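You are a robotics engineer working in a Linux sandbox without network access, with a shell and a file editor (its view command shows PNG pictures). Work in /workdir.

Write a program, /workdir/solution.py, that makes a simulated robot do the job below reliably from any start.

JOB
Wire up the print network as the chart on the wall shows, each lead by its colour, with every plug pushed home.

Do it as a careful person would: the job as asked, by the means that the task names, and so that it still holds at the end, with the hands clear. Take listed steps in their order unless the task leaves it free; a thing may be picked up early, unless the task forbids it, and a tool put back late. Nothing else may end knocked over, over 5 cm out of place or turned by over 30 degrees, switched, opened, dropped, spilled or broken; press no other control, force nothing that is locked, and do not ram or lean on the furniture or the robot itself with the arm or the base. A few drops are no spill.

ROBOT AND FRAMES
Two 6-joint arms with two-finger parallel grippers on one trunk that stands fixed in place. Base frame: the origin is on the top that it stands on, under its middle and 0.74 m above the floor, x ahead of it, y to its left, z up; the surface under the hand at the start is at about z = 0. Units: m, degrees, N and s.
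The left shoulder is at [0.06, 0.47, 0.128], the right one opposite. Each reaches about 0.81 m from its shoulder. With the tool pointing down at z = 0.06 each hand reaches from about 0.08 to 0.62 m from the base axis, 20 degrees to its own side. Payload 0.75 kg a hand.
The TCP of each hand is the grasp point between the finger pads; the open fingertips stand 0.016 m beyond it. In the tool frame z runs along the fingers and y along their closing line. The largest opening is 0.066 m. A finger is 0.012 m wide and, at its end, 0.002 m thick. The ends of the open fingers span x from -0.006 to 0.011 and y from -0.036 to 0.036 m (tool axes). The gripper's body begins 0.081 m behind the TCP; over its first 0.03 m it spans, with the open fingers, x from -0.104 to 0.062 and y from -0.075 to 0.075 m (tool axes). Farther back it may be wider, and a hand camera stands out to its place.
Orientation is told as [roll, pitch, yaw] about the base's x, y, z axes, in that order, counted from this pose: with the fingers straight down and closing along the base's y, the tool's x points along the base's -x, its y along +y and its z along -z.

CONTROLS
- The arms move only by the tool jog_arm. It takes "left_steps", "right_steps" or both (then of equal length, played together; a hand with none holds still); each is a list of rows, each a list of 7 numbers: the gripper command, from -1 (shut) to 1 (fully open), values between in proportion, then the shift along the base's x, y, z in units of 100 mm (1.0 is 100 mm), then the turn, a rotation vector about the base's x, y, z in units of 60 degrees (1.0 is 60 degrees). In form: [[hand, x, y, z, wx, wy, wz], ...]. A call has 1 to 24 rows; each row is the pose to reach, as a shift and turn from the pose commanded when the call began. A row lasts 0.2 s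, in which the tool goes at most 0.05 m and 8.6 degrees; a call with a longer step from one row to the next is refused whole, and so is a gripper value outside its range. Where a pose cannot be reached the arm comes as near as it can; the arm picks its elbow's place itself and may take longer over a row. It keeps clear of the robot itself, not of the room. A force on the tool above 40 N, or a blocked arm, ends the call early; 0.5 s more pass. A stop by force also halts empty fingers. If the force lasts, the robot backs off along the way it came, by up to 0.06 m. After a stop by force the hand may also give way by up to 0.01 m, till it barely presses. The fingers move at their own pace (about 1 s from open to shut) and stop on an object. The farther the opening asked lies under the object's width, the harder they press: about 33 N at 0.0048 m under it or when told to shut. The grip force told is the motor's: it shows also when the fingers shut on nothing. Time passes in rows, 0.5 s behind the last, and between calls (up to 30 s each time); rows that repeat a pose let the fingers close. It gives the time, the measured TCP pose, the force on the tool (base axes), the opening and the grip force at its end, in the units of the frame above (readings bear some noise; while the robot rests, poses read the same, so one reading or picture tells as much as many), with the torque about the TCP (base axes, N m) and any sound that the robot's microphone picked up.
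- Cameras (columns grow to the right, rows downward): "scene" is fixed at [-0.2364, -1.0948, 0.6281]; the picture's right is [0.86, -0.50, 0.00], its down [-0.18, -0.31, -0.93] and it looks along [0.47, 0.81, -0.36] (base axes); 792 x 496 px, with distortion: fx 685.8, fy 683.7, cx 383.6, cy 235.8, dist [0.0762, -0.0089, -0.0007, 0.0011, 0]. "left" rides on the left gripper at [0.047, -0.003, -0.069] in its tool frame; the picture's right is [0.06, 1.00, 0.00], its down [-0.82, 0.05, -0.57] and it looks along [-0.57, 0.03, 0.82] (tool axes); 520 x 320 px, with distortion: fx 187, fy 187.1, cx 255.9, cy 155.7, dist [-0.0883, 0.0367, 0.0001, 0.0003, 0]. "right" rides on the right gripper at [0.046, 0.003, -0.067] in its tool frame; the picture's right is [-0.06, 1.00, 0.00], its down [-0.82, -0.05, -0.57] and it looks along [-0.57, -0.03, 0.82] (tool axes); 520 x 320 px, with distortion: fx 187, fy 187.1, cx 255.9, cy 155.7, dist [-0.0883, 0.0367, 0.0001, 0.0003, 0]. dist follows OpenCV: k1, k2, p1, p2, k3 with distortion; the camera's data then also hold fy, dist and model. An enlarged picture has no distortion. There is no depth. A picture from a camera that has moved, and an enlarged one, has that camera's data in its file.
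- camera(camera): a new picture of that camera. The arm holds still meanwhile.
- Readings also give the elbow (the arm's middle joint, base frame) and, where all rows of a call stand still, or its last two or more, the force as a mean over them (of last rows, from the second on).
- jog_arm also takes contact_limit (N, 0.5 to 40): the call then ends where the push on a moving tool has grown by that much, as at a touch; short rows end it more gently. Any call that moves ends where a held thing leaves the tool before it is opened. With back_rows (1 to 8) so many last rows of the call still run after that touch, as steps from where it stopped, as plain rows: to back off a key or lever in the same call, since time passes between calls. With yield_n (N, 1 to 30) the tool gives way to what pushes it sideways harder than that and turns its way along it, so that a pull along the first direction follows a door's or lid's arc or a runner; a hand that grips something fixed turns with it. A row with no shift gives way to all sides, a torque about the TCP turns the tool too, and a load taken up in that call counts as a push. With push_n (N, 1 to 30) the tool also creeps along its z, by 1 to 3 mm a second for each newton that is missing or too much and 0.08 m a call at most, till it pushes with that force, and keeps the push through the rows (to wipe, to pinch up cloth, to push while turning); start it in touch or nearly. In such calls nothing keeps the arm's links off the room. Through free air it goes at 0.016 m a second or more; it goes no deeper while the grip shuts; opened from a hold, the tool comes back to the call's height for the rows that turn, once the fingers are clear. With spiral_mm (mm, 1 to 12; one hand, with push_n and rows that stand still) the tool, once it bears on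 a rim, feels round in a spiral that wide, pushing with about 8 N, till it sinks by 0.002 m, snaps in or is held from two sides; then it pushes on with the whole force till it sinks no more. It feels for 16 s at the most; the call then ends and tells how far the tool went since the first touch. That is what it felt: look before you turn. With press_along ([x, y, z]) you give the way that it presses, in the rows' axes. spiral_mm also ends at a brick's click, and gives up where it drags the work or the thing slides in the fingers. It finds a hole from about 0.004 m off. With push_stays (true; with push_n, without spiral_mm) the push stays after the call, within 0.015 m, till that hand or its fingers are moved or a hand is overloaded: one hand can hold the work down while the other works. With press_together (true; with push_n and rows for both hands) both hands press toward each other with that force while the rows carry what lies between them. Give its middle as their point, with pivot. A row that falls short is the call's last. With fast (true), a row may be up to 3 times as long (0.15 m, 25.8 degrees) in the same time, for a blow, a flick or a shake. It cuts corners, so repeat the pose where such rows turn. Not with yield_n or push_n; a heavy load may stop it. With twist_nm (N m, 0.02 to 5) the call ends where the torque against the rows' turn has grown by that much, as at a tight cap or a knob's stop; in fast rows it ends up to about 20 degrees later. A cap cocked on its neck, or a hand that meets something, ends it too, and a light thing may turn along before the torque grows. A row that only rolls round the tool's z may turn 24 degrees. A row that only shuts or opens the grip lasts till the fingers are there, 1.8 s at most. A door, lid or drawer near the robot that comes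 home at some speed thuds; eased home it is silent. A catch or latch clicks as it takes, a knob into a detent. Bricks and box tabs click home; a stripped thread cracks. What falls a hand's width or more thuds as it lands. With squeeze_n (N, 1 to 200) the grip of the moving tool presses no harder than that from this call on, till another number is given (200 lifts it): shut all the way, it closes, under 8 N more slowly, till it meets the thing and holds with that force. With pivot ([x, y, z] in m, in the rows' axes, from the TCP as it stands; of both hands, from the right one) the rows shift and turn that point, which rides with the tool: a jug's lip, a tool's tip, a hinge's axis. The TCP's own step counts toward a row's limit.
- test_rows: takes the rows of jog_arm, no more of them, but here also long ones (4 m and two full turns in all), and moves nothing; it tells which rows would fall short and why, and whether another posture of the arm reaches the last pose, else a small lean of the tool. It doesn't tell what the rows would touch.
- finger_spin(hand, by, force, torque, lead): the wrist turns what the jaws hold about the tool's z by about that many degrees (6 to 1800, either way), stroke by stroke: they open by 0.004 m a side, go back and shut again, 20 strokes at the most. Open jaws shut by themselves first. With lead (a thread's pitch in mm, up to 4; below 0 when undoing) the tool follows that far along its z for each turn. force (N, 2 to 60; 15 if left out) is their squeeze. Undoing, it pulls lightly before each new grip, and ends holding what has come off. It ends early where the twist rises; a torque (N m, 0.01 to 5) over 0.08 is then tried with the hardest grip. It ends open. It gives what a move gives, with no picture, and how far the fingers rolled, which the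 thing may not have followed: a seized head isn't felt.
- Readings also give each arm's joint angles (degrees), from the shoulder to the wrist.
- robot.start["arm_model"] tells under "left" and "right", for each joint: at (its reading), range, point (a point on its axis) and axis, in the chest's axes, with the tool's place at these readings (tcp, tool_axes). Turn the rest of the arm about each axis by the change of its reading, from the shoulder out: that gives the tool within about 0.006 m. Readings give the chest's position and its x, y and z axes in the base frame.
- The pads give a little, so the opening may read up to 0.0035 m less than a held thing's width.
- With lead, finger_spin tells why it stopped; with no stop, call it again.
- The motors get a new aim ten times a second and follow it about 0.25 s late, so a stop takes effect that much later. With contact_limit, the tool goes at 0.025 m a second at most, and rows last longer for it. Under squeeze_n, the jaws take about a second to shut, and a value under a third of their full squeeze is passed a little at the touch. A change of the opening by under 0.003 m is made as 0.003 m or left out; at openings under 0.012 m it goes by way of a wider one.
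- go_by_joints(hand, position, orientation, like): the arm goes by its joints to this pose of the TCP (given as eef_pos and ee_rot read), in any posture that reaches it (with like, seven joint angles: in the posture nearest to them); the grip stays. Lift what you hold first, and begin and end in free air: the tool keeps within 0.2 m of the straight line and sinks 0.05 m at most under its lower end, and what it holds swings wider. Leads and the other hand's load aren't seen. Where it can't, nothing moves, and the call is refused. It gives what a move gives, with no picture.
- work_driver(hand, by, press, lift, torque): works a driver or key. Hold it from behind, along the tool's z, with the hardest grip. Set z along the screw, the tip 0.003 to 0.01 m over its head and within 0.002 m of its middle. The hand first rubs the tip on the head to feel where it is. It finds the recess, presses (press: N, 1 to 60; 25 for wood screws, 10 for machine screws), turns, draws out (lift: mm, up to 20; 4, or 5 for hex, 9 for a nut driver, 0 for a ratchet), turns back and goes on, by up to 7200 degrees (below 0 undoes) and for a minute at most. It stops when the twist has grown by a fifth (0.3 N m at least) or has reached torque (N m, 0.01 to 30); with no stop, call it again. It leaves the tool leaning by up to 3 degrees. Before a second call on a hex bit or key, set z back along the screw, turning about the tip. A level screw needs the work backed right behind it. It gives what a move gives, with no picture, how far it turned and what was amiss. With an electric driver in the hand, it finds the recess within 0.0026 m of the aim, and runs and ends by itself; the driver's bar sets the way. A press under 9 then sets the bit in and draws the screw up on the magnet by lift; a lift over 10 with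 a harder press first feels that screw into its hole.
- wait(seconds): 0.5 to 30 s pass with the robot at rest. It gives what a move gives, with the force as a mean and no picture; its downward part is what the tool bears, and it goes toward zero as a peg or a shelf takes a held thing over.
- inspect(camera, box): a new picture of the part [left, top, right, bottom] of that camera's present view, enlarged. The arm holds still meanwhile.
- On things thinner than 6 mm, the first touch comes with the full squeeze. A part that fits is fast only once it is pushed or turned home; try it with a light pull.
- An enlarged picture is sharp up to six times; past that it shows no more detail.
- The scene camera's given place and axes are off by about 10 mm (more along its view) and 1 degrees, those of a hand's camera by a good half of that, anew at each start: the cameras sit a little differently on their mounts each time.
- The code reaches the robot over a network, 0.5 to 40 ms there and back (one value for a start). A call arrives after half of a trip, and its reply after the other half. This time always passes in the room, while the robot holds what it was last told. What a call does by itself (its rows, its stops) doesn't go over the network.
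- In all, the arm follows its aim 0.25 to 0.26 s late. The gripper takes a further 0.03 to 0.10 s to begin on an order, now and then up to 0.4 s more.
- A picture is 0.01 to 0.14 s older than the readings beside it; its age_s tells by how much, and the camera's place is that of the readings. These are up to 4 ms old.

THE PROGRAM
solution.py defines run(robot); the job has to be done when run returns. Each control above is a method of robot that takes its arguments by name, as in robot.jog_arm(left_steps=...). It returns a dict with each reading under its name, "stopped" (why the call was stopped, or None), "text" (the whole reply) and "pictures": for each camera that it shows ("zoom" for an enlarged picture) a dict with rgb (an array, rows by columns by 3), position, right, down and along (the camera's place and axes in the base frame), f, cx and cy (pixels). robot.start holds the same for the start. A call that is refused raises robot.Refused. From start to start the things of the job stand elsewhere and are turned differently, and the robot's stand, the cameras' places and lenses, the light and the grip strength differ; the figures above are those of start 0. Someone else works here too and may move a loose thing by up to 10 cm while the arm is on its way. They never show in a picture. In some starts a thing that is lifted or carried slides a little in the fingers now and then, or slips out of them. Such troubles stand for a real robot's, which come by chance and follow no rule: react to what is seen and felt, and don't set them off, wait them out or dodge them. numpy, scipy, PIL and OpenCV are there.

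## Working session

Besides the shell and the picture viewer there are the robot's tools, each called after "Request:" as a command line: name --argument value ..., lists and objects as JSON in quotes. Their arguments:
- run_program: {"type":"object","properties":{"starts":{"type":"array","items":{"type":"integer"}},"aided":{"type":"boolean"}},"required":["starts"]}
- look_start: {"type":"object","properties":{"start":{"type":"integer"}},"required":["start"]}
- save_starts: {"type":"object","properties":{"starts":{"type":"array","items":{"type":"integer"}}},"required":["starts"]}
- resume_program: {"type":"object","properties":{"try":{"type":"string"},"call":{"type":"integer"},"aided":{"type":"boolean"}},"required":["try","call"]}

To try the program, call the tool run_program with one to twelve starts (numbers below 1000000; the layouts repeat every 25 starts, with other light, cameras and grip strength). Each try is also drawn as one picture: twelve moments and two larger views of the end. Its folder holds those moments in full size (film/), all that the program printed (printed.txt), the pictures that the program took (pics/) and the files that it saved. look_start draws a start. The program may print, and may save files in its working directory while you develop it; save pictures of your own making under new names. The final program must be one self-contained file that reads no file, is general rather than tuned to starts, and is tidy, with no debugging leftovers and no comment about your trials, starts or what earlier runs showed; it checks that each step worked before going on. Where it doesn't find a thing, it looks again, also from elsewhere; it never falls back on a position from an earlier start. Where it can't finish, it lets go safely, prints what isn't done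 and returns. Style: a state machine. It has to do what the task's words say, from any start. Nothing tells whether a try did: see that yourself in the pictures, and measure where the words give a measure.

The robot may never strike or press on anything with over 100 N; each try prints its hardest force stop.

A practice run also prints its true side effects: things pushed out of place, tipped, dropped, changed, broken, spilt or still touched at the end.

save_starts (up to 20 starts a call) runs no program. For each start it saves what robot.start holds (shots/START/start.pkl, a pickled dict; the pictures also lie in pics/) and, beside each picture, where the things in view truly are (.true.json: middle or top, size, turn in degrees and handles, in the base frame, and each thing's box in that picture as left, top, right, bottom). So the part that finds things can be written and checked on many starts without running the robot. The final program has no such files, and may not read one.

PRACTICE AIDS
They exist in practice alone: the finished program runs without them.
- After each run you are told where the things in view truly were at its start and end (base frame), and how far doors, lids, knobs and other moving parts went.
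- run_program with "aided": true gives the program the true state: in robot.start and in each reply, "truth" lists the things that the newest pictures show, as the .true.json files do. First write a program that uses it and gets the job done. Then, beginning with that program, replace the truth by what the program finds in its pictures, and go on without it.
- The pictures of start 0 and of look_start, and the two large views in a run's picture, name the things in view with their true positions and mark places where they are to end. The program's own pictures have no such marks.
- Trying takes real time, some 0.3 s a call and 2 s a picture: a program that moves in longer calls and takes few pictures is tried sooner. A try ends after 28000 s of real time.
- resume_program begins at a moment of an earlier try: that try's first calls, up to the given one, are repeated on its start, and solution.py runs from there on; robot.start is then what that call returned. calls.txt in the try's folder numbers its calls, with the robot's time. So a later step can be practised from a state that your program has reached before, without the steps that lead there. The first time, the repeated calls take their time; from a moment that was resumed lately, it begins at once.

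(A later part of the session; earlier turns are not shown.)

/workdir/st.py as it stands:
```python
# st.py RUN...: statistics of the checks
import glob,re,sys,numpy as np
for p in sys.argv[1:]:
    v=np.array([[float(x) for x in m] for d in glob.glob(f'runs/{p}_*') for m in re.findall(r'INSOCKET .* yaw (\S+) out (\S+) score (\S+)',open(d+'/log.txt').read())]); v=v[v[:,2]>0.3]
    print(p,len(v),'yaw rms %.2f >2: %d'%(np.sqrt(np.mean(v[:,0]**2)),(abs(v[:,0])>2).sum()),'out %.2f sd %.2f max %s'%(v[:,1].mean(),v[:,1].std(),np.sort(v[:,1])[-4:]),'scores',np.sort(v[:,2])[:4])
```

Request:
run_program --starts '[74,75,76,77,78,81,82,83,84,85,86,88]'

```text
start 74: the program ran to its end; ended at 687 s after 437 calls; force stops 0; side effects: none; picture: runs/063_start74/film.png
truly, at the start (base frame, m): black usb lead middle [0.295, 0.315, 0.003]; black usb plug middle [0.388, 0.388, 0.006], turned -65.0 degrees; black usb plug middle [0.411, 0.34, 0.006], turned -65.0 degrees; blue network lead middle [0.228, 0.231, 0.003]; blue network plug middle [0.341, 0.272, 0.007], turned -83.0 degrees; blue network plug middle [0.347, 0.219, 0.007], turned -83.0 degrees; yellow network lead middle [0.283, 0.111, 0.003]; yellow network plug middle [0.396, 0.153, 0.007], turned -83.0 degrees; yellow network plug middle [0.402, 0.099, 0.007], turned -83.0 degrees; green network lead middle [0.313, -0.057, 0.004]; green network plug middle [0.404, 0.019, 0.007], turned -61.0 degrees; green network plug middle [0.427, -0.02, 0.007], turned -62.0 degrees; grey usb lead middle [0.318, -0.106, 0.003]; grey usb plug middle [0.43, -0.072, 0.006], turned -88.0 degrees; grey usb plug middle [0.435, -0.126, 0.006], turned -85.0 degrees; red power lead middle [0.243, -0.219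, 0.004]
truly, at the end (base frame, m): black usb lead middle [0.337, 0.349, 0.024]; black usb plug middle [0.449, 0.384, 0.046], turned -90.0 degrees; black usb plug middle [0.449, 0.311, 0.046], turned -90.0 degrees; blue network lead middle [0.347, 0.148, 0.027]; blue network plug middle [0.452, 0.251, 0.046], turned -90.0 degrees; blue network plug middle [0.451, 0.047, 0.045], turned -90.0 degrees; yellow network lead middle [0.337, 0.137, 0.022]; yellow network plug middle [0.451, 0.176, 0.046], turned -90.0 degrees; yellow network plug middle [0.451, 0.101, 0.045], turned -90.0 degrees; green network lead middle [0.346, -0.075, 0.024]; green network plug middle [0.452, -0.007, 0.046], turned -90.0 degrees; green network plug middle [0.451, -0.08, 0.046], turned -90.0 degrees; grey usb lead middle [0.341, -0.173, 0.023]; grey usb plug middle [0.449, -0.126, 0.046], turned -90.0 degrees; grey usb plug middle [0.449, -0.243, 0.046], turned -91.0 degrees; red power lead middle [0.347, -0.271, 0.024]
approach (PRINT SERVER LAN): the plug is not where it was

start 75: the program ran to its end; ended at 679 s after 428 calls; force stops 0; side effects: none; picture: runs/063_start75/film.png
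truly, at the start (base frame, m): black usb lead middle [0.216, 0.344, 0.003]; black usb plug middle [0.313, 0.411, 0.006], turned -69.0 degrees; black usb plug middle [0.333, 0.36, 0.006], turned -69.0 degrees; blue network lead middle [0.146, 0.187, 0.003]; blue network plug middle [0.263, 0.214, 0.007], turned -90.0 degrees; blue network plug middle [0.263, 0.16, 0.007], turned -90.0 degrees; yellow network lead middle [0.258, 0.095, 0.003]; yellow network plug middle [0.367, 0.146, 0.007], turned -78.0 degrees; yellow network plug middle [0.378, 0.093, 0.007], turned -78.0 degrees; green network lead middle [0.255, -0.026, 0.004]; green network plug middle [0.363, 0.011, 0.007], turned -87.0 degrees; green network plug middle [0.374, -0.015, 0.007], turned -72.0 degrees; grey usb lead middle [0.262, -0.089, 0.003]; grey usb plug middle [0.379, -0.101, 0.006], turned -106.0 degrees; grey usb plug middle [0.362, -0.151, 0.006], turned -109.0 degrees; red power lead middle [0.203, -0.208, 0.003]
truly, at the end (base frame, m): black usb lead middle [0.287, 0.346, 0.025]; black usb plug middle [0.399, 0.384, 0.046], turned -90.0 degrees; black usb plug middle [0.399, 0.311, 0.046], turned -90.0 degrees; blue network lead middle [0.298, 0.15, 0.028]; blue network plug middle [0.401, 0.251, 0.046], turned -90.0 degrees; blue network plug middle [0.401, 0.047, 0.046], turned -90.0 degrees; yellow network lead middle [0.287, 0.131, 0.022]; yellow network plug middle [0.4, 0.176, 0.046], turned -90.0 degrees; yellow network plug middle [0.401, 0.101, 0.046], turned -90.0 degrees; green network lead middle [0.287, -0.046, 0.023]; green network plug middle [0.401, -0.007, 0.046], turned -90.0 degrees; green network plug middle [0.401, -0.08, 0.046], turned -90.0 degrees;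 grey usb lead middle [0.289, -0.185, 0.024]; grey usb plug middle [0.399, -0.126, 0.046], turned -90.0 degrees; grey usb plug middle [0.4, -0.244, 0.046], turned -90.0 degrees; red power lead middle [0.297, -0.274, 0.023]

start 76: the program ran to its end; ended at 629 s after 420 calls; force stops 0; side effects: none; picture: runs/063_start76/film.png
truly, at the start (base frame, m): black usb lead middle [0.325, 0.383, 0.003]; black usb plug middle [0.438, 0.419, 0.006], turned -80.0 degrees; black usb plug middle [0.441, 0.366, 0.006], turned -86.0 degrees; blue network lead middle [0.281, 0.275, 0.005]; blue network plug middle [0.398, 0.315, 0.007], turned -77.0 degrees; blue network plug middle [0.395, 0.266, 0.008], turned -80.0 degrees; yellow network lead middle [0.356, 0.277, 0.003]; yellow network plug middle [0.474, 0.257, 0.007], turned -114.0 degrees; yellow network plug middle [0.453, 0.207, 0.007], turned -113.0 degrees; green network lead middle [0.332, 0.127, 0.003]; green network plug middle [0.445, 0.087, 0.007], turned -123.0 degrees; green network plug middle [0.416, 0.041, 0.007], turned -123.0 degrees; grey usb lead middle [0.257, -0.055, 0.003]; grey usb plug middle [0.374, -0.042, 0.006], turned -97.0 degrees; grey usb plug middle [0.368, -0.095, 0.006], turned -97.0 degrees; red power lead middle [0.294, -0.166, 0.003]
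truly, at the end (base frame, m): black usb lead middle [0.387, 0.396, 0.025]; black usb plug middle [0.499, 0.434, 0.046], turned -90.0 degrees; black usb plug middle [0.5, 0.361, 0.046], turned -90.0 degrees; blue network lead middle [0.397, 0.198, 0.029]; blue network plug middle [0.5, 0.301, 0.047], turned -90.0 degrees; blue network plug middle [0.501, 0.097, 0.046], turned -90.0 degrees; yellow network lead middle [0.387, 0.19, 0.023]; yellow network plug middle [0.502, 0.226, 0.046], turned -90.0 degrees; yellow network plug middle [0.501, 0.151, 0.046], turned -90.0 degrees; green network lead middle [0.387, 0.005, 0.024]; green network plug middle [0.501, 0.043, 0.046], turned -90.0 degrees; green network plug middle [0.501, -0.03, 0.046], turned -90.0 degrees; grey usb lead middle [0.389, -0.137, 0.024]; grey usb plug middle [0.499, -0.077, 0.046], turned -88.0 degrees; grey usb plug middle [0.5, -0.194, 0.046], turned -90.0 degrees; red power lead middle [0.397, -0.221, 0.023]
approach (COMPUTER LAN): the plug is not where it was

start 77: the program ran to its end; ended at 744 s after 472 calls; force stops 1, the hardest at 40 N; side effects: none; picture: runs/063_start77/film.png
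truly, at the start (base frame, m): black usb lead middle [0.273, 0.247, 0.003]; black usb plug middle [0.353, 0.333, 0.006], turned -55.0 degrees; black usb plug middle [0.384, 0.29, 0.006], turned -59.0 degrees; blue network lead middle [0.319, 0.197, 0.004]; blue network plug middle [0.434, 0.231, 0.007], turned -84.0 degrees; blue network plug middle [0.436, 0.184, 0.007], turned -85.0 degrees; yellow network lead middle [0.338, 0.119, 0.003]; yellow network plug middle [0.459, 0.117, 0.007], turned -97.0 degrees; yellow network plug middle [0.445, 0.069, 0.007], turned -105.0 degrees; green network lead middle [0.36, -0.03, 0.003]; green network plug middle [0.47, 0.019, 0.007], turned -79.0 degrees; green network plug middle [0.48, -0.034, 0.007], turned -79.0 degrees; grey usb lead middle [0.367, -0.17, 0.003]; grey usb plug middle [0.471, -0.114, 0.006], turned -75.0 degrees; grey usb plug middle [0.485, -0.166, 0.006], turned -75.0 degrees; red power lead middle [0.356, -0.319, 0.005]
truly, at the end (base frame, m): black usb lead middle [0.387, 0.348, 0.025]; black usb plug middle [0.499, 0.384, 0.046], turned -90.0 degrees; black usb plug middle [0.499, 0.311, 0.047], turned -90.0 degrees; blue network lead middle [0.401, 0.152, 0.021]; blue network plug middle [0.501, 0.251, 0.046], turned -90.0 degrees; blue network plug middle [0.501, 0.047, 0.045], turned -90.0 degrees; yellow network lead middle [0.387, 0.144, 0.022]; yellow network plug middle [0.501, 0.176, 0.046], turned -90.0 degrees; yellow network plug middle [0.501, 0.101, 0.046], turned -90.0 degrees; green network lead middle [0.387, -0.044, 0.024]; green network plug middle [0.502, -0.007, 0.046], turned -90.0 degrees; green network plug middle [0.501, -0.08, 0.046], turned -90.0 degrees; grey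 usb lead middle [0.39, -0.184, 0.024]; grey usb plug middle [0.499, -0.126, 0.046], turned -90.0 degrees; grey usb plug middle [0.499, -0.244, 0.046], turned -90.0 degrees; red power lead middle [0.397, -0.27, 0.023]

start 78: the program ran to its end; ended at 635 s after 408 calls; force stops 0; side effects: none; picture: runs/063_start78/film.png
truly, at the start (base frame, m): black usb lead middle [0.319, 0.43, 0.003]; black usb plug middle [0.437, 0.438, 0.006], turned -100.0 degrees; black usb plug middle [0.428, 0.385, 0.006], turned -100.0 degrees; blue network lead middle [0.284, 0.231, 0.003]; blue network plug middle [0.381, 0.302, 0.007], turned -67.0 degrees; blue network plug middle [0.402, 0.252, 0.007], turned -67.0 degrees; yellow network lead middle [0.364, 0.172, 0.003]; yellow network plug middle [0.484, 0.185, 0.007], turned -97.0 degrees; yellow network plug middle [0.477, 0.132, 0.007], turned -97.0 degrees; green network lead middle [0.313, 0.068, 0.003]; green network plug middle [0.432, 0.087, 0.007], turned -94.0 degrees; green network plug middle [0.428, 0.033, 0.007], turned -94.0 degrees; grey usb lead middle [0.292, -0.097, 0.004]; grey usb plug middle [0.384, -0.02, 0.006], turned -57.0 degrees; grey usb plug middle [0.401, -0.064, 0.006], turned -58.0 degrees; red power lead middle [0.291, -0.16, 0.003]
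truly, at the end (base frame, m): black usb lead middle [0.387, 0.399, 0.025]; black usb plug middle [0.499, 0.434, 0.046], turned -90.0 degrees; black usb plug middle [0.499, 0.361, 0.046], turned -90.0 degrees; blue network lead middle [0.398, 0.2, 0.026]; blue network plug middle [0.501, 0.301, 0.045], turned -90.0 degrees; blue network plug middle [0.501, 0.097, 0.046], turned -91.0 degrees; yellow network lead middle [0.388, 0.195, 0.02]; yellow network plug middle [0.5, 0.226, 0.046], turned -90.0 degrees; yellow network plug middle [0.502, 0.151, 0.046], turned -90.0 degrees; green network lead middle [0.387, 0.005, 0.023]; green network plug middle [0.501, 0.043, 0.045], turned -90.0 degrees; green network plug middle [0.501, -0.03, 0.046], turned -90.0 degrees; grey usb lead middle [0.389, -0.135, 0.024]; grey usb plug middle [0.499, -0.076, 0.046], turned -90.0 degrees; grey usb plug middle [0.499, -0.194, 0.046], turned -90.0 degrees; red power lead middle [0.397, -0.218, 0.023]

start 81: the program ran to its end; ended at 582 s after 394 calls; force stops 0; side effects: none; picture: runs/063_start81/film.png
truly, at the start (base frame, m): black usb lead middle [0.359, 0.342, 0.003]; black usb plug middle [0.464, 0.397, 0.006], turned -76.0 degrees; black usb plug middle [0.477, 0.344, 0.006], turned -76.0 degrees; blue network lead middle [0.324, 0.209, 0.003]; blue network plug middle [0.423, 0.276, 0.007], turned -69.0 degrees; blue network plug middle [0.442, 0.226, 0.007], turned -69.0 degrees; yellow network lead middle [0.352, 0.107, 0.003]; yellow network plug middle [0.472, 0.109, 0.007], turned -102.0 degrees; yellow network plug middle [0.46, 0.056, 0.007], turned -102.0 degrees; green network lead middle [0.369, -0.041, 0.003]; green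 network plug middle [0.478, 0.006, 0.007], turned -78.0 degrees; green network plug middle [0.489, -0.047, 0.007], turned -78.0 degrees; grey usb lead middle [0.261, -0.129, 0.003]; grey usb plug middle [0.37, -0.084, 0.006], turned -81.0 degrees; grey usb plug middle [0.378, -0.137, 0.006], turned -81.0 degrees; red power lead middle [0.361, -0.207, 0.003]
truly, at the end (base frame, m): black usb lead middle [0.387, 0.346, 0.025]; black usb plug middle [0.499, 0.384, 0.046], turned -90.0 degrees; black usb plug middle [0.499, 0.311, 0.046], turned -90.0 degrees; blue network lead middle [0.398, 0.148, 0.028]; blue network plug middle [0.501, 0.251, 0.046], turned -90.0 degrees; blue network plug middle [0.501, 0.047, 0.046], turned -90.0 degrees; yellow network lead middle [0.387, 0.137, 0.022]; yellow network plug middle [0.501, 0.176, 0.046], turned -90.0 degrees; yellow network plug middle [0.501, 0.101, 0.045], turned -90.0 degrees; green network lead middle [0.387, -0.041, 0.023]; green network plug middle [0.501, -0.007, 0.046], turned -90.0 degrees; green network plug middle [0.501, -0.08, 0.046], turned -91.0 degrees; grey usb lead middle [0.389, -0.185, 0.025]; grey usb plug middle [0.499, -0.126, 0.046], turned -90.0 degrees; grey usb plug middle [0.499, -0.244, 0.046], turned -90.0 degrees; red power lead middle [0.396, -0.268, 0.024]

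start 82: the program ran to its end; ended at 589 s after 392 calls; force stops 0; side effects: none; picture: runs/063_start82/film.png
truly, at the start (base frame, m): black usb lead middle [0.352, 0.425, 0.003]; black usb plug middle [0.462, 0.384, 0.006], turned -124.0 degrees; black usb plug middle [0.432, 0.339, 0.006], turned -124.0 degrees; blue network lead middle [0.328, 0.185, 0.003]; blue network plug middle [0.42, 0.261, 0.007], turned -64.0 degrees; blue network plug middle [0.444, 0.212, 0.007], turned -64.0 degrees; yellow network lead middle [0.338, 0.09, 0.003]; yellow network plug middle [0.443, 0.148, 0.007], turned -75.0 degrees; yellow network plug middle [0.458, 0.096, 0.007], turned -75.0 degrees; green network lead middle [0.353, -0.051, 0.003]; green network plug middle [0.459, 0.003, 0.007], turned -75.0 degrees; green network plug middle [0.473, -0.048, 0.007], turned -80.0 degrees; grey usb lead middle [0.287, -0.091, 0.004]; grey usb plug middle [0.405, -0.09, 0.007], turned -106.0 degrees; grey usb plug middle [0.39, -0.153, 0.006], turned -105.0 degrees; red power lead middle [0.345, -0.225, 0.003]
truly, at the end (base frame, m): black usb lead middle [0.387, 0.348, 0.025]; black usb plug middle [0.499, 0.384, 0.046], turned -90.0 degrees; black usb plug middle [0.499, 0.311, 0.046], turned -90.0 degrees; blue network lead middle [0.398, 0.151, 0.028]; blue network plug middle [0.501, 0.251, 0.046], turned -90.0 degrees; blue network plug middle [0.501, 0.047, 0.046], turned -90.0 degrees; yellow network lead middle [0.387, 0.133, 0.022]; yellow network plug middle [0.501, 0.176, 0.045], turned -90.0 degrees; yellow network plug middle [0.501, 0.101, 0.045], turned -90.0 degrees; green network lead middle [0.387, -0.045, 0.023];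 green network plug middle [0.501, -0.007, 0.046], turned -90.0 degrees; green network plug middle [0.501, -0.08, 0.046], turned -90.0 degrees; grey usb lead middle [0.389, -0.184, 0.025]; grey usb plug middle [0.499, -0.126, 0.046], turned -90.0 degrees; grey usb plug middle [0.5, -0.244, 0.047], turned -90.0 degrees; red power lead middle [0.398, -0.274, 0.025]

start 83: the program ran to its end; ended at 610 s after 413 calls; force stops 0; side effects: none; picture: runs/063_start83/film.png
truly, at the start (base frame, m): black usb lead middle [0.305, 0.467, 0.003]; black usb plug middle [0.419, 0.438, 0.006], turned -118.0 degrees; black usb plug middle [0.394, 0.39, 0.006], turned -118.0 degrees; blue network lead middle [0.319, 0.356, 0.003]; blue network plug middle [0.43, 0.309, 0.007], turned -126.0 degrees; blue network plug middle [0.398, 0.265, 0.007], turned -126.0 degrees; yellow network lead middle [0.287, 0.126, 0.003]; yellow network plug middle [0.401, 0.165, 0.007], turned -84.0 degrees; yellow network plug middle [0.406, 0.111, 0.007], turned -85.0 degrees; green network lead middle [0.341, 0.055, 0.003]; green network plug middle [0.46, 0.067, 0.007], turned -98.0 degrees; green network plug middle [0.453, 0.013, 0.007], turned -98.0 degrees; grey usb lead middle [0.352, -0.128, 0.007]; grey usb plug middle [0.466, -0.071, 0.006], turned -70.0 degrees; grey usb plug middle [0.46, -0.137, 0.009], turned -75.0 degrees; red power lead middle [0.284, -0.213, 0.003]
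truly, at the end (base frame, m): black usb lead middle [0.387, 0.397, 0.025]; black usb plug middle [0.499, 0.434, 0.046], turned -90.0 degrees; black usb plug middle [0.499, 0.361, 0.046], turned -90.0 degrees; blue network lead middle [0.397, 0.198, 0.028]; blue network plug middle [0.501, 0.301, 0.046], turned -90.0 degrees; blue network plug middle [0.501, 0.097, 0.046], turned -90.0 degrees; yellow network lead middle [0.387, 0.188, 0.023]; yellow network plug middle [0.501, 0.226, 0.046], turned -90.0 degrees; yellow network plug middle [0.501, 0.151, 0.046], turned -90.0 degrees; green network lead middle [0.387, 0.005, 0.024]; green network plug middle [0.501, 0.043, 0.046], turned -90.0 degrees; green network plug middle [0.501, -0.03, 0.046], turned -90.0 degrees; grey usb lead middle [0.389, -0.135, 0.024]; grey usb plug middle [0.499, -0.076, 0.046], turned -89.0 degrees; grey usb plug middle [0.5, -0.194, 0.046], turned -90.0 degrees; red power lead middle [0.397, -0.221, 0.022]

start 84: the program ran to its end; ended at 610 s after 408 calls; force stops 1, the hardest at 40 N; side effects: none; picture: runs/063_start84/film.png
truly, at the start (base frame, m): black usb lead middle [0.275, 0.385, 0.003]; black usb plug middle [0.388, 0.351, 0.006], turned -120.0 degrees; black usb plug middle [0.361, 0.304, 0.006], turned -120.0 degrees; blue network lead middle [0.298, 0.265, 0.003]; blue network plug middle [0.414, 0.234, 0.007], turned -118.0 degrees; blue network plug middle [0.388, 0.186, 0.007], turned -118.0 degrees; yellow network lead middle [0.344, 0.134, 0.003]; yellow network plug middle [0.463, 0.123, 0.007], turned -108.0 degrees; yellow network plug middle [0.447, 0.072, 0.007], turned -108.0 degrees; green network lead middle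 [0.344, -0.023, 0.003]; green network plug middle [0.46, 0.01, 0.007], turned -87.0 degrees; green network plug middle [0.462, -0.044, 0.007], turned -87.0 degrees; grey usb lead middle [0.273, -0.099, 0.003]; grey usb plug middle [0.391, -0.088, 0.006], turned -98.0 degrees; grey usb plug middle [0.384, -0.141, 0.006], turned -98.0 degrees; red power lead middle [0.231, -0.179, 0.003]
truly, at the end (base frame, m): black usb lead middle [0.402, 0.307, 0.027]; black usb plug middle [0.499, 0.384, 0.046], turned -90.0 degrees; black usb plug middle [0.499, 0.311, 0.046], turned -90.0 degrees; blue network lead middle [0.406, 0.167, 0.027]; blue network plug middle [0.501, 0.251, 0.046], turned -90.0 degrees; blue network plug middle [0.501, 0.047, 0.046], turned -90.0 degrees; yellow network lead middle [0.389, 0.141, 0.02]; yellow network plug middle [0.502, 0.176, 0.046], turned -90.0 degrees; yellow network plug middle [0.501, 0.101, 0.046], turned -90.0 degrees; green network lead middle [0.387, -0.045, 0.024]; green network plug middle [0.502, -0.007, 0.046], turned -90.0 degrees; green network plug middle [0.501, -0.08, 0.046], turned -90.0 degrees; grey usb lead middle [0.389, -0.186, 0.024]; grey usb plug middle [0.5, -0.126, 0.046], turned -90.0 degrees; grey usb plug middle [0.499, -0.244, 0.046], turned -90.0 degrees; red power lead middle [0.397, -0.27, 0.024]
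approach (POWER DC A): the plug is not where it was

start 85: the program ran to its end; ended at 863 s after 552 calls; force stops 0; side effects: none; picture: runs/063_start85/film.png
truly, at the start (base frame, m): black usb lead middle [0.311, 0.28, 0.003]; black usb plug middle [0.428, 0.295, 0.006], turned -96.0 degrees; black usb plug middle [0.422, 0.241, 0.006], turned -96.0 degrees; blue network lead middle [0.215, 0.18, 0.003]; blue network plug middle [0.324, 0.23, 0.007], turned -78.0 degrees; blue network plug middle [0.335, 0.177, 0.007], turned -78.0 degrees; yellow network lead middle [0.311, 0.078, 0.003]; yellow network plug middle [0.415, 0.138, 0.007], turned -73.0 degrees; yellow network plug middle [0.43, 0.087, 0.007], turned -73.0 degrees; green network lead middle [0.263, -0.04, 0.004]; green network plug middle [0.353, 0.039, 0.007], turned -62.0 degrees; green network plug middle [0.379, -0.008, 0.007], turned -62.0 degrees; grey usb lead middle [0.241, -0.069, 0.003]; grey usb plug middle [0.358, -0.057, 0.007], turned -98.0 degrees; grey usb plug middle [0.35, -0.111, 0.006], turned -93.0 degrees; red power lead middle [0.323, -0.246, 0.003]
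truly, at the end (base frame, m): black usb lead middle [0.337, 0.347, 0.026]; black usb plug middle [0.45, 0.384, 0.046], turned -90.0 degrees; black usb plug middle [0.449, 0.311, 0.047], turned -90.0 degrees; blue network lead middle [0.348, 0.15, 0.026]; blue network plug middle [0.452, 0.251, 0.046], turned -90.0 degrees; blue network plug middle [0.451, 0.047, 0.046], turned -90.0 degrees; yellow network lead middle [0.339, 0.145, 0.02]; yellow network plug middle [0.451, 0.176, 0.046], turned -90.0 degrees; yellow network plug middle [0.451, 0.101, 0.046], turned -90.0 degrees; green network lead middle [0.339, -0.056, 0.024]; green network plug middle [0.451, -0.007, 0.046], turned -90.0 degrees; green network plug middle [0.451, -0.08, 0.046], turned -90.0 degrees; grey usb lead middle [0.364, -0.22, 0.025]; grey usb plug middle [0.449, -0.244, 0.046], turned -90.0 degrees; grey usb plug middle [0.449, -0.128, 0.046], turned -85.0 degrees; red power lead middle [0.347, -0.267, 0.023]
examine (LABEL PRINTER USB): the plug has slid too far in the fingers

start 86: the program ran to its end; ended at 654 s after 417 calls; force stops 0; side effects: none; picture: runs/063_start86/film.png
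truly, at the start (base frame, m): black usb lead middle [0.256, 0.324, 0.003]; black usb plug middle [0.368, 0.362, 0.006], turned -85.0 degrees; black usb plug middle [0.373, 0.308, 0.006], turned -85.0 degrees; blue network lead middle [0.324, 0.189, 0.003]; blue network plug middle [0.427, 0.25, 0.007], turned -72.0 degrees; blue network plug middle [0.444, 0.2, 0.007], turned -71.0 degrees; yellow network lead middle [0.262, 0.111, 0.003]; yellow network plug middle [0.379, 0.141, 0.007], turned -88.0 degrees; yellow network plug middle [0.38, 0.087, 0.007], turned -89.0 degrees; green network lead middle [0.273, 0.008, 0.003]; green network plug middle [0.397, 0.022, 0.007], turned -94.0 degrees; green network plug middle [0.382, -0.031, 0.007], turned -97.0 degrees; grey usb lead middle [0.211, -0.066, 0.003]; grey usb plug middle [0.322, -0.085, 0.006], turned -113.0 degrees; grey usb plug middle [0.312, -0.133, 0.006], turned -118.0 degrees; red power lead middle [0.256, -0.202, 0.003]
truly, at the end (base frame, m): black usb lead middle [0.337, 0.346, 0.025]; black usb plug middle [0.449, 0.384, 0.047], turned -90.0 degrees; black usb plug middle [0.449, 0.311, 0.046], turned -90.0 degrees; blue network lead middle [0.348, 0.151, 0.026]; blue network plug middle [0.451, 0.251, 0.046], turned -90.0 degrees; blue network plug middle [0.451, 0.047, 0.045], turned -90.0 degrees; yellow network lead middle [0.339, 0.128, 0.021]; yellow network plug middle [0.451, 0.176, 0.045], turned -90.0 degrees; yellow network plug middle [0.451, 0.101, 0.045], turned -90.0 degrees; green network lead middle [0.337, -0.045, 0.023]; green network plug middle [0.451, -0.007, 0.046], turned -90.0 degrees; green network plug middle [0.451, -0.08, 0.046], turned -90.0 degrees;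 grey usb lead middle [0.339, -0.185, 0.025]; grey usb plug middle [0.449, -0.126, 0.047], turned -90.0 degrees; grey usb plug middle [0.45, -0.244, 0.046], turned -90.0 degrees; red power lead middle [0.347, -0.268, 0.024]

start 88: the program ran to its end; ended at 628 s after 408 calls; force stops 0; side effects: none; picture: runs/063_start88/film.png
truly, at the start (base frame, m): black usb lead middle [0.304, 0.352, 0.003]; black usb plug middle [0.411, 0.401, 0.006], turned -77.0 degrees; black usb plug middle [0.42, 0.357, 0.006], turned -78.0 degrees; blue network lead middle [0.325, 0.297, 0.005]; blue network plug middle [0.442, 0.264, 0.007], turned -118.0 degrees; blue network plug middle [0.414, 0.217, 0.007], turned -120.0 degrees; yellow network lead middle [0.363, 0.109, 0.003]; yellow network plug middle [0.48, 0.137, 0.007], turned -90.0 degrees; yellow network plug middle [0.48, 0.083, 0.007], turned -90.0 degrees; green network lead middle [0.322, 0.002, 0.003]; green network plug middle [0.441, -0.003, 0.007], turned -106.0 degrees; green network plug middle [0.427, -0.055, 0.007], turned -106.0 degrees; grey usb lead middle [0.344, -0.127, 0.003]; grey usb plug middle [0.46, -0.106, 0.006], turned -93.0 degrees; grey usb plug middle [0.458, -0.16, 0.006], turned -93.0 degrees; red power lead middle [0.359, -0.298, 0.003]
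truly, at the end (base frame, m): black usb lead middle [0.387, 0.347, 0.025]; black usb plug middle [0.5, 0.384, 0.046], turned -90.0 degrees; black usb plug middle [0.499, 0.311, 0.046], turned -90.0 degrees; blue network lead middle [0.397, 0.148, 0.027]; blue network plug middle [0.501, 0.251, 0.046], turned -90.0 degrees; blue network plug middle [0.501, 0.047, 0.046], turned -90.0 degrees; yellow network lead middle [0.387, 0.137, 0.022]; yellow network plug middle [0.5, 0.176, 0.045], turned -90.0 degrees; yellow network plug middle [0.501, 0.101, 0.046], turned -90.0 degrees; green network lead middle [0.387, -0.042, 0.024]; green network plug middle [0.501, -0.007, 0.046], turned -90.0 degrees; green network plug middle [0.502, -0.08, 0.046], turned -90.0 degrees; grey usb lead middle [0.389, -0.184, 0.023]; grey usb plug middle [0.499, -0.126, 0.046], turned -90.0 degrees; grey usb plug middle [0.499, -0.244, 0.046], turned -91.0 degrees; red power lead middle [0.396, -0.27, 0.026]
```

```bash
cd /workdir && python3 sm.py 063 | cut -c1-220; python3 st.py 063 | cut -c1-220; wc -l src/*
```

```text
### 063_start74 ['END 687.4 437 seated 14 checked 14']
#230 grey LABEL PRINTER USB right 30 INDIRECT-CORD (-32,-173,6;4) 0.70
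#267 grey PRINT SERVER USB right 30 (-37,-118,6;12) 0.75 h(2.3,-13.8,0.1|1.00) at(-1.7,-0.7,2.) E:none(0.9,0.3,1.7) WITHDRAW#286 h(1.8,-13.9,7.5|1.00) at(-2.2,-0.4,0.6) E:sank(2.3,0.1,0.5) push3->(7.4,-0.3,0.5)
#306 green PRINT SERVER LAN right 30 (-42,-67,7;28) 0.99 !!approach: the plug is not where it was
  check 14 
### 063_start75 ['END 679.1 428 seated 14 checked 14']
  SEARCH #59
  SEARCH #182
#242 yellow MODEM OUT left 30 INDIRECT-CORD (-51,98,7;14) 0.98
#355 grey PRINT SERVER USB right 30 INDIRECT-CORD (-36,-156,6;22) 0.50
  SEARCH #390
  check 14 LABEL PRINTER DC IN:-0°/-2.1/0.92
### 063_start76 ['END 628.7 420 seated 14 checked 14']
#254 green PRINT SERVER LAN left 45 (-103,-56,7;-31) 0.99 h(3.1,-10.4,-3.5|0.94) at(-1.6,-1.1,9.) E:none(-1.7,-13.8,-5.9) WITHDRAW#278 h(3.8,-10.7,-3.7|0.95) at(-2.,0.4,1.) E:sank(7.2,-0.3,0.3) push3->(12.1,-0.,0.6)
#376 blue COMPUTER LAN left 30 (-145,177,7;57) 0.98 !!approach: the plug is not where it was
  check 14 
### 063_start77 ['END 744.5 472 seated 14 checked 14']
#131 grey PRINT SERVER USB right 30 (-45,-161,6;15) 0.52 h(4.2,-14.1,-1.1|0.89) at(-0.7,-0.,3.1) E:none(-0.2,2.1,0.9) WITHDRAW#153 h(4.5,-14.5,-1.1|0.96) at(-2.3,-0.4,1.4) E:none(0.1,3.7,-2.4) WITHDRAW#165 h(4.6,-14.6,-1
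#229 green GATEWAY LAN 2 right 30 (-50,-29,7;11) 0.99 h(5.9,-14.2,-3.3|0.98) at(-2.5,-0.6,1.) E:none(9.7,0.7,-0.9) << right hand out of reach, approached as far as the arm can: row 2 (row 2: the arm is stret>> push5->(14
#312 yellow GATEWAY WAN left 30 INDIRECT-CORD (-75,22,7;-17) 0.82 RU0/26/0.84
#376 red POWER DC A right 30 INDIRECT-CORD (-53,-313,7;46) 0.99
  check 14 
### 063_start78 ['END 635.2 408 seated 14 checked 14']
#361 yellow GATEWAY WAN left 30 INDIRECT-CORD (-43,35,7;-2) 0.95
  check 14 
### 063_start81 ['END 582.1 394 seated 14 checked 14']
  check 14 
### 063_start82 ['END 588.6 392 seated 14 checked 14']
  SEARCH #36
  check 14 
### 063_start83 ['END 609.5 413 seated 14 checked 14']
#309 red PRINT SERVER DC IN right 30 (-129,-232,7;54) 0.99 h(2.1,-11.2,0.3|0.97) at(-2.3,-1.3,0.8) E:none(3.9,0.9,-2.3) push4->(4.2,0.4,-2.1) WITHDRAW#333 h(1.2,-10.4,-8.3|0.99) at(-1.2,0.6,3.2) E:sank(3.3,-0.2,-1.1) pus
  check 14 
### 063_start84 ['END 610.0 408 seated 14 checked 14']
  SEARCH #36
#161 red POWER DC A right 30 (-188,-299,7;-23) 0.99 !!approach: the plug is not where it was
#285 green GATEWAY LAN 2 right 30 (-57,-38,7;10) 0.99 h(2.4,-12.,-0.3|1.00) at(-2.5,-1.4,1.5) E:none(8.7,0.6,0.4) << the right went: [0.0065, 0.0004, 0.0003] stopped in row 2 (right hand): the force on the >> push2->(12.
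  check 14 
### 063_start85 ['END 862.6 552 seated 14 checked 14']
  SEARCH #36
  SEARCH #99
#195 red POWER DC A right 30 INDIRECT-CORD (-32,-302,7;-1) 0.97
#334 yellow GATEWAY WAN left 30 INDIRECT-CORD (-38,41,7;7) 0.97
#395 grey LABEL PRINTER USB right 30 INDIRECT-CORD (-79,-138,5;-12) 0.91 RU0/26/0.81
#406 grey LABEL PRINTER USB right 30 INDIRECT (-137,-156,6;-19) 0.45 RU0/26/0.22 PUT_DOWN#414
  SEARCH #420
#424 grey LABEL PRINTER USB right 50 INDIRECT (-162,-194,5;45) 0.50 PUT_DOWN#432
#438 grey LABEL PRINTER USB right 25 (-78,-265,6;-20) 0.42 h(5.,-8.4,20.6|0.61) !!examine: the plug has slid too far in the fingers PUT_DOWN#448
#454 grey LABEL PRINTER USB right 30 INDIRECT-CORD (-117,-294,6;-55) 0.42
  SEARCH #465
  check 27 GATEWAY LAN 2:7°/3.0/1.00 PRINT SERVER LAN:7°/2.6/1.00 GATEWAY LAN 2:8°/3.2/1.00 GATEWAY LAN 2:8°/3.0/1.00 PRINT SERVER LAN:7°/2.8/1.00 PRINT SERVER LAN:7°/2.7/1.00
### 063_start86 ['END 654.1 417 seated 14 checked 14']
  SEARCH #36
#341 blue GATEWAY LAN 1 left 40 INDIRECT-CORD (-29,153,8;15) 1.00 RU0/26/0.51
  check 14 
### 063_start88 ['END 627.7 408 seated 14 checked 14']
#361 red PRINT SERVER DC IN right 30 INDIRECT-CORD (-65,-273,7;38) 0.99
  check 14 
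063 183 yaw rms 1.64 >2: 10 out 0.55 sd 0.65 max [3.  3.  3.2 3.7] scores [0.58 0.59 0.6  0.62]
   171 src/10_geom.py
    47 src/20_font.py
   208 src/30_row.py
    52 src/35_fingers.py
   371 src/40_plugs.py
    37 src/45_chart.py
   402 src/50_arm.py
   794 src/70_job.py
  2082 total
```

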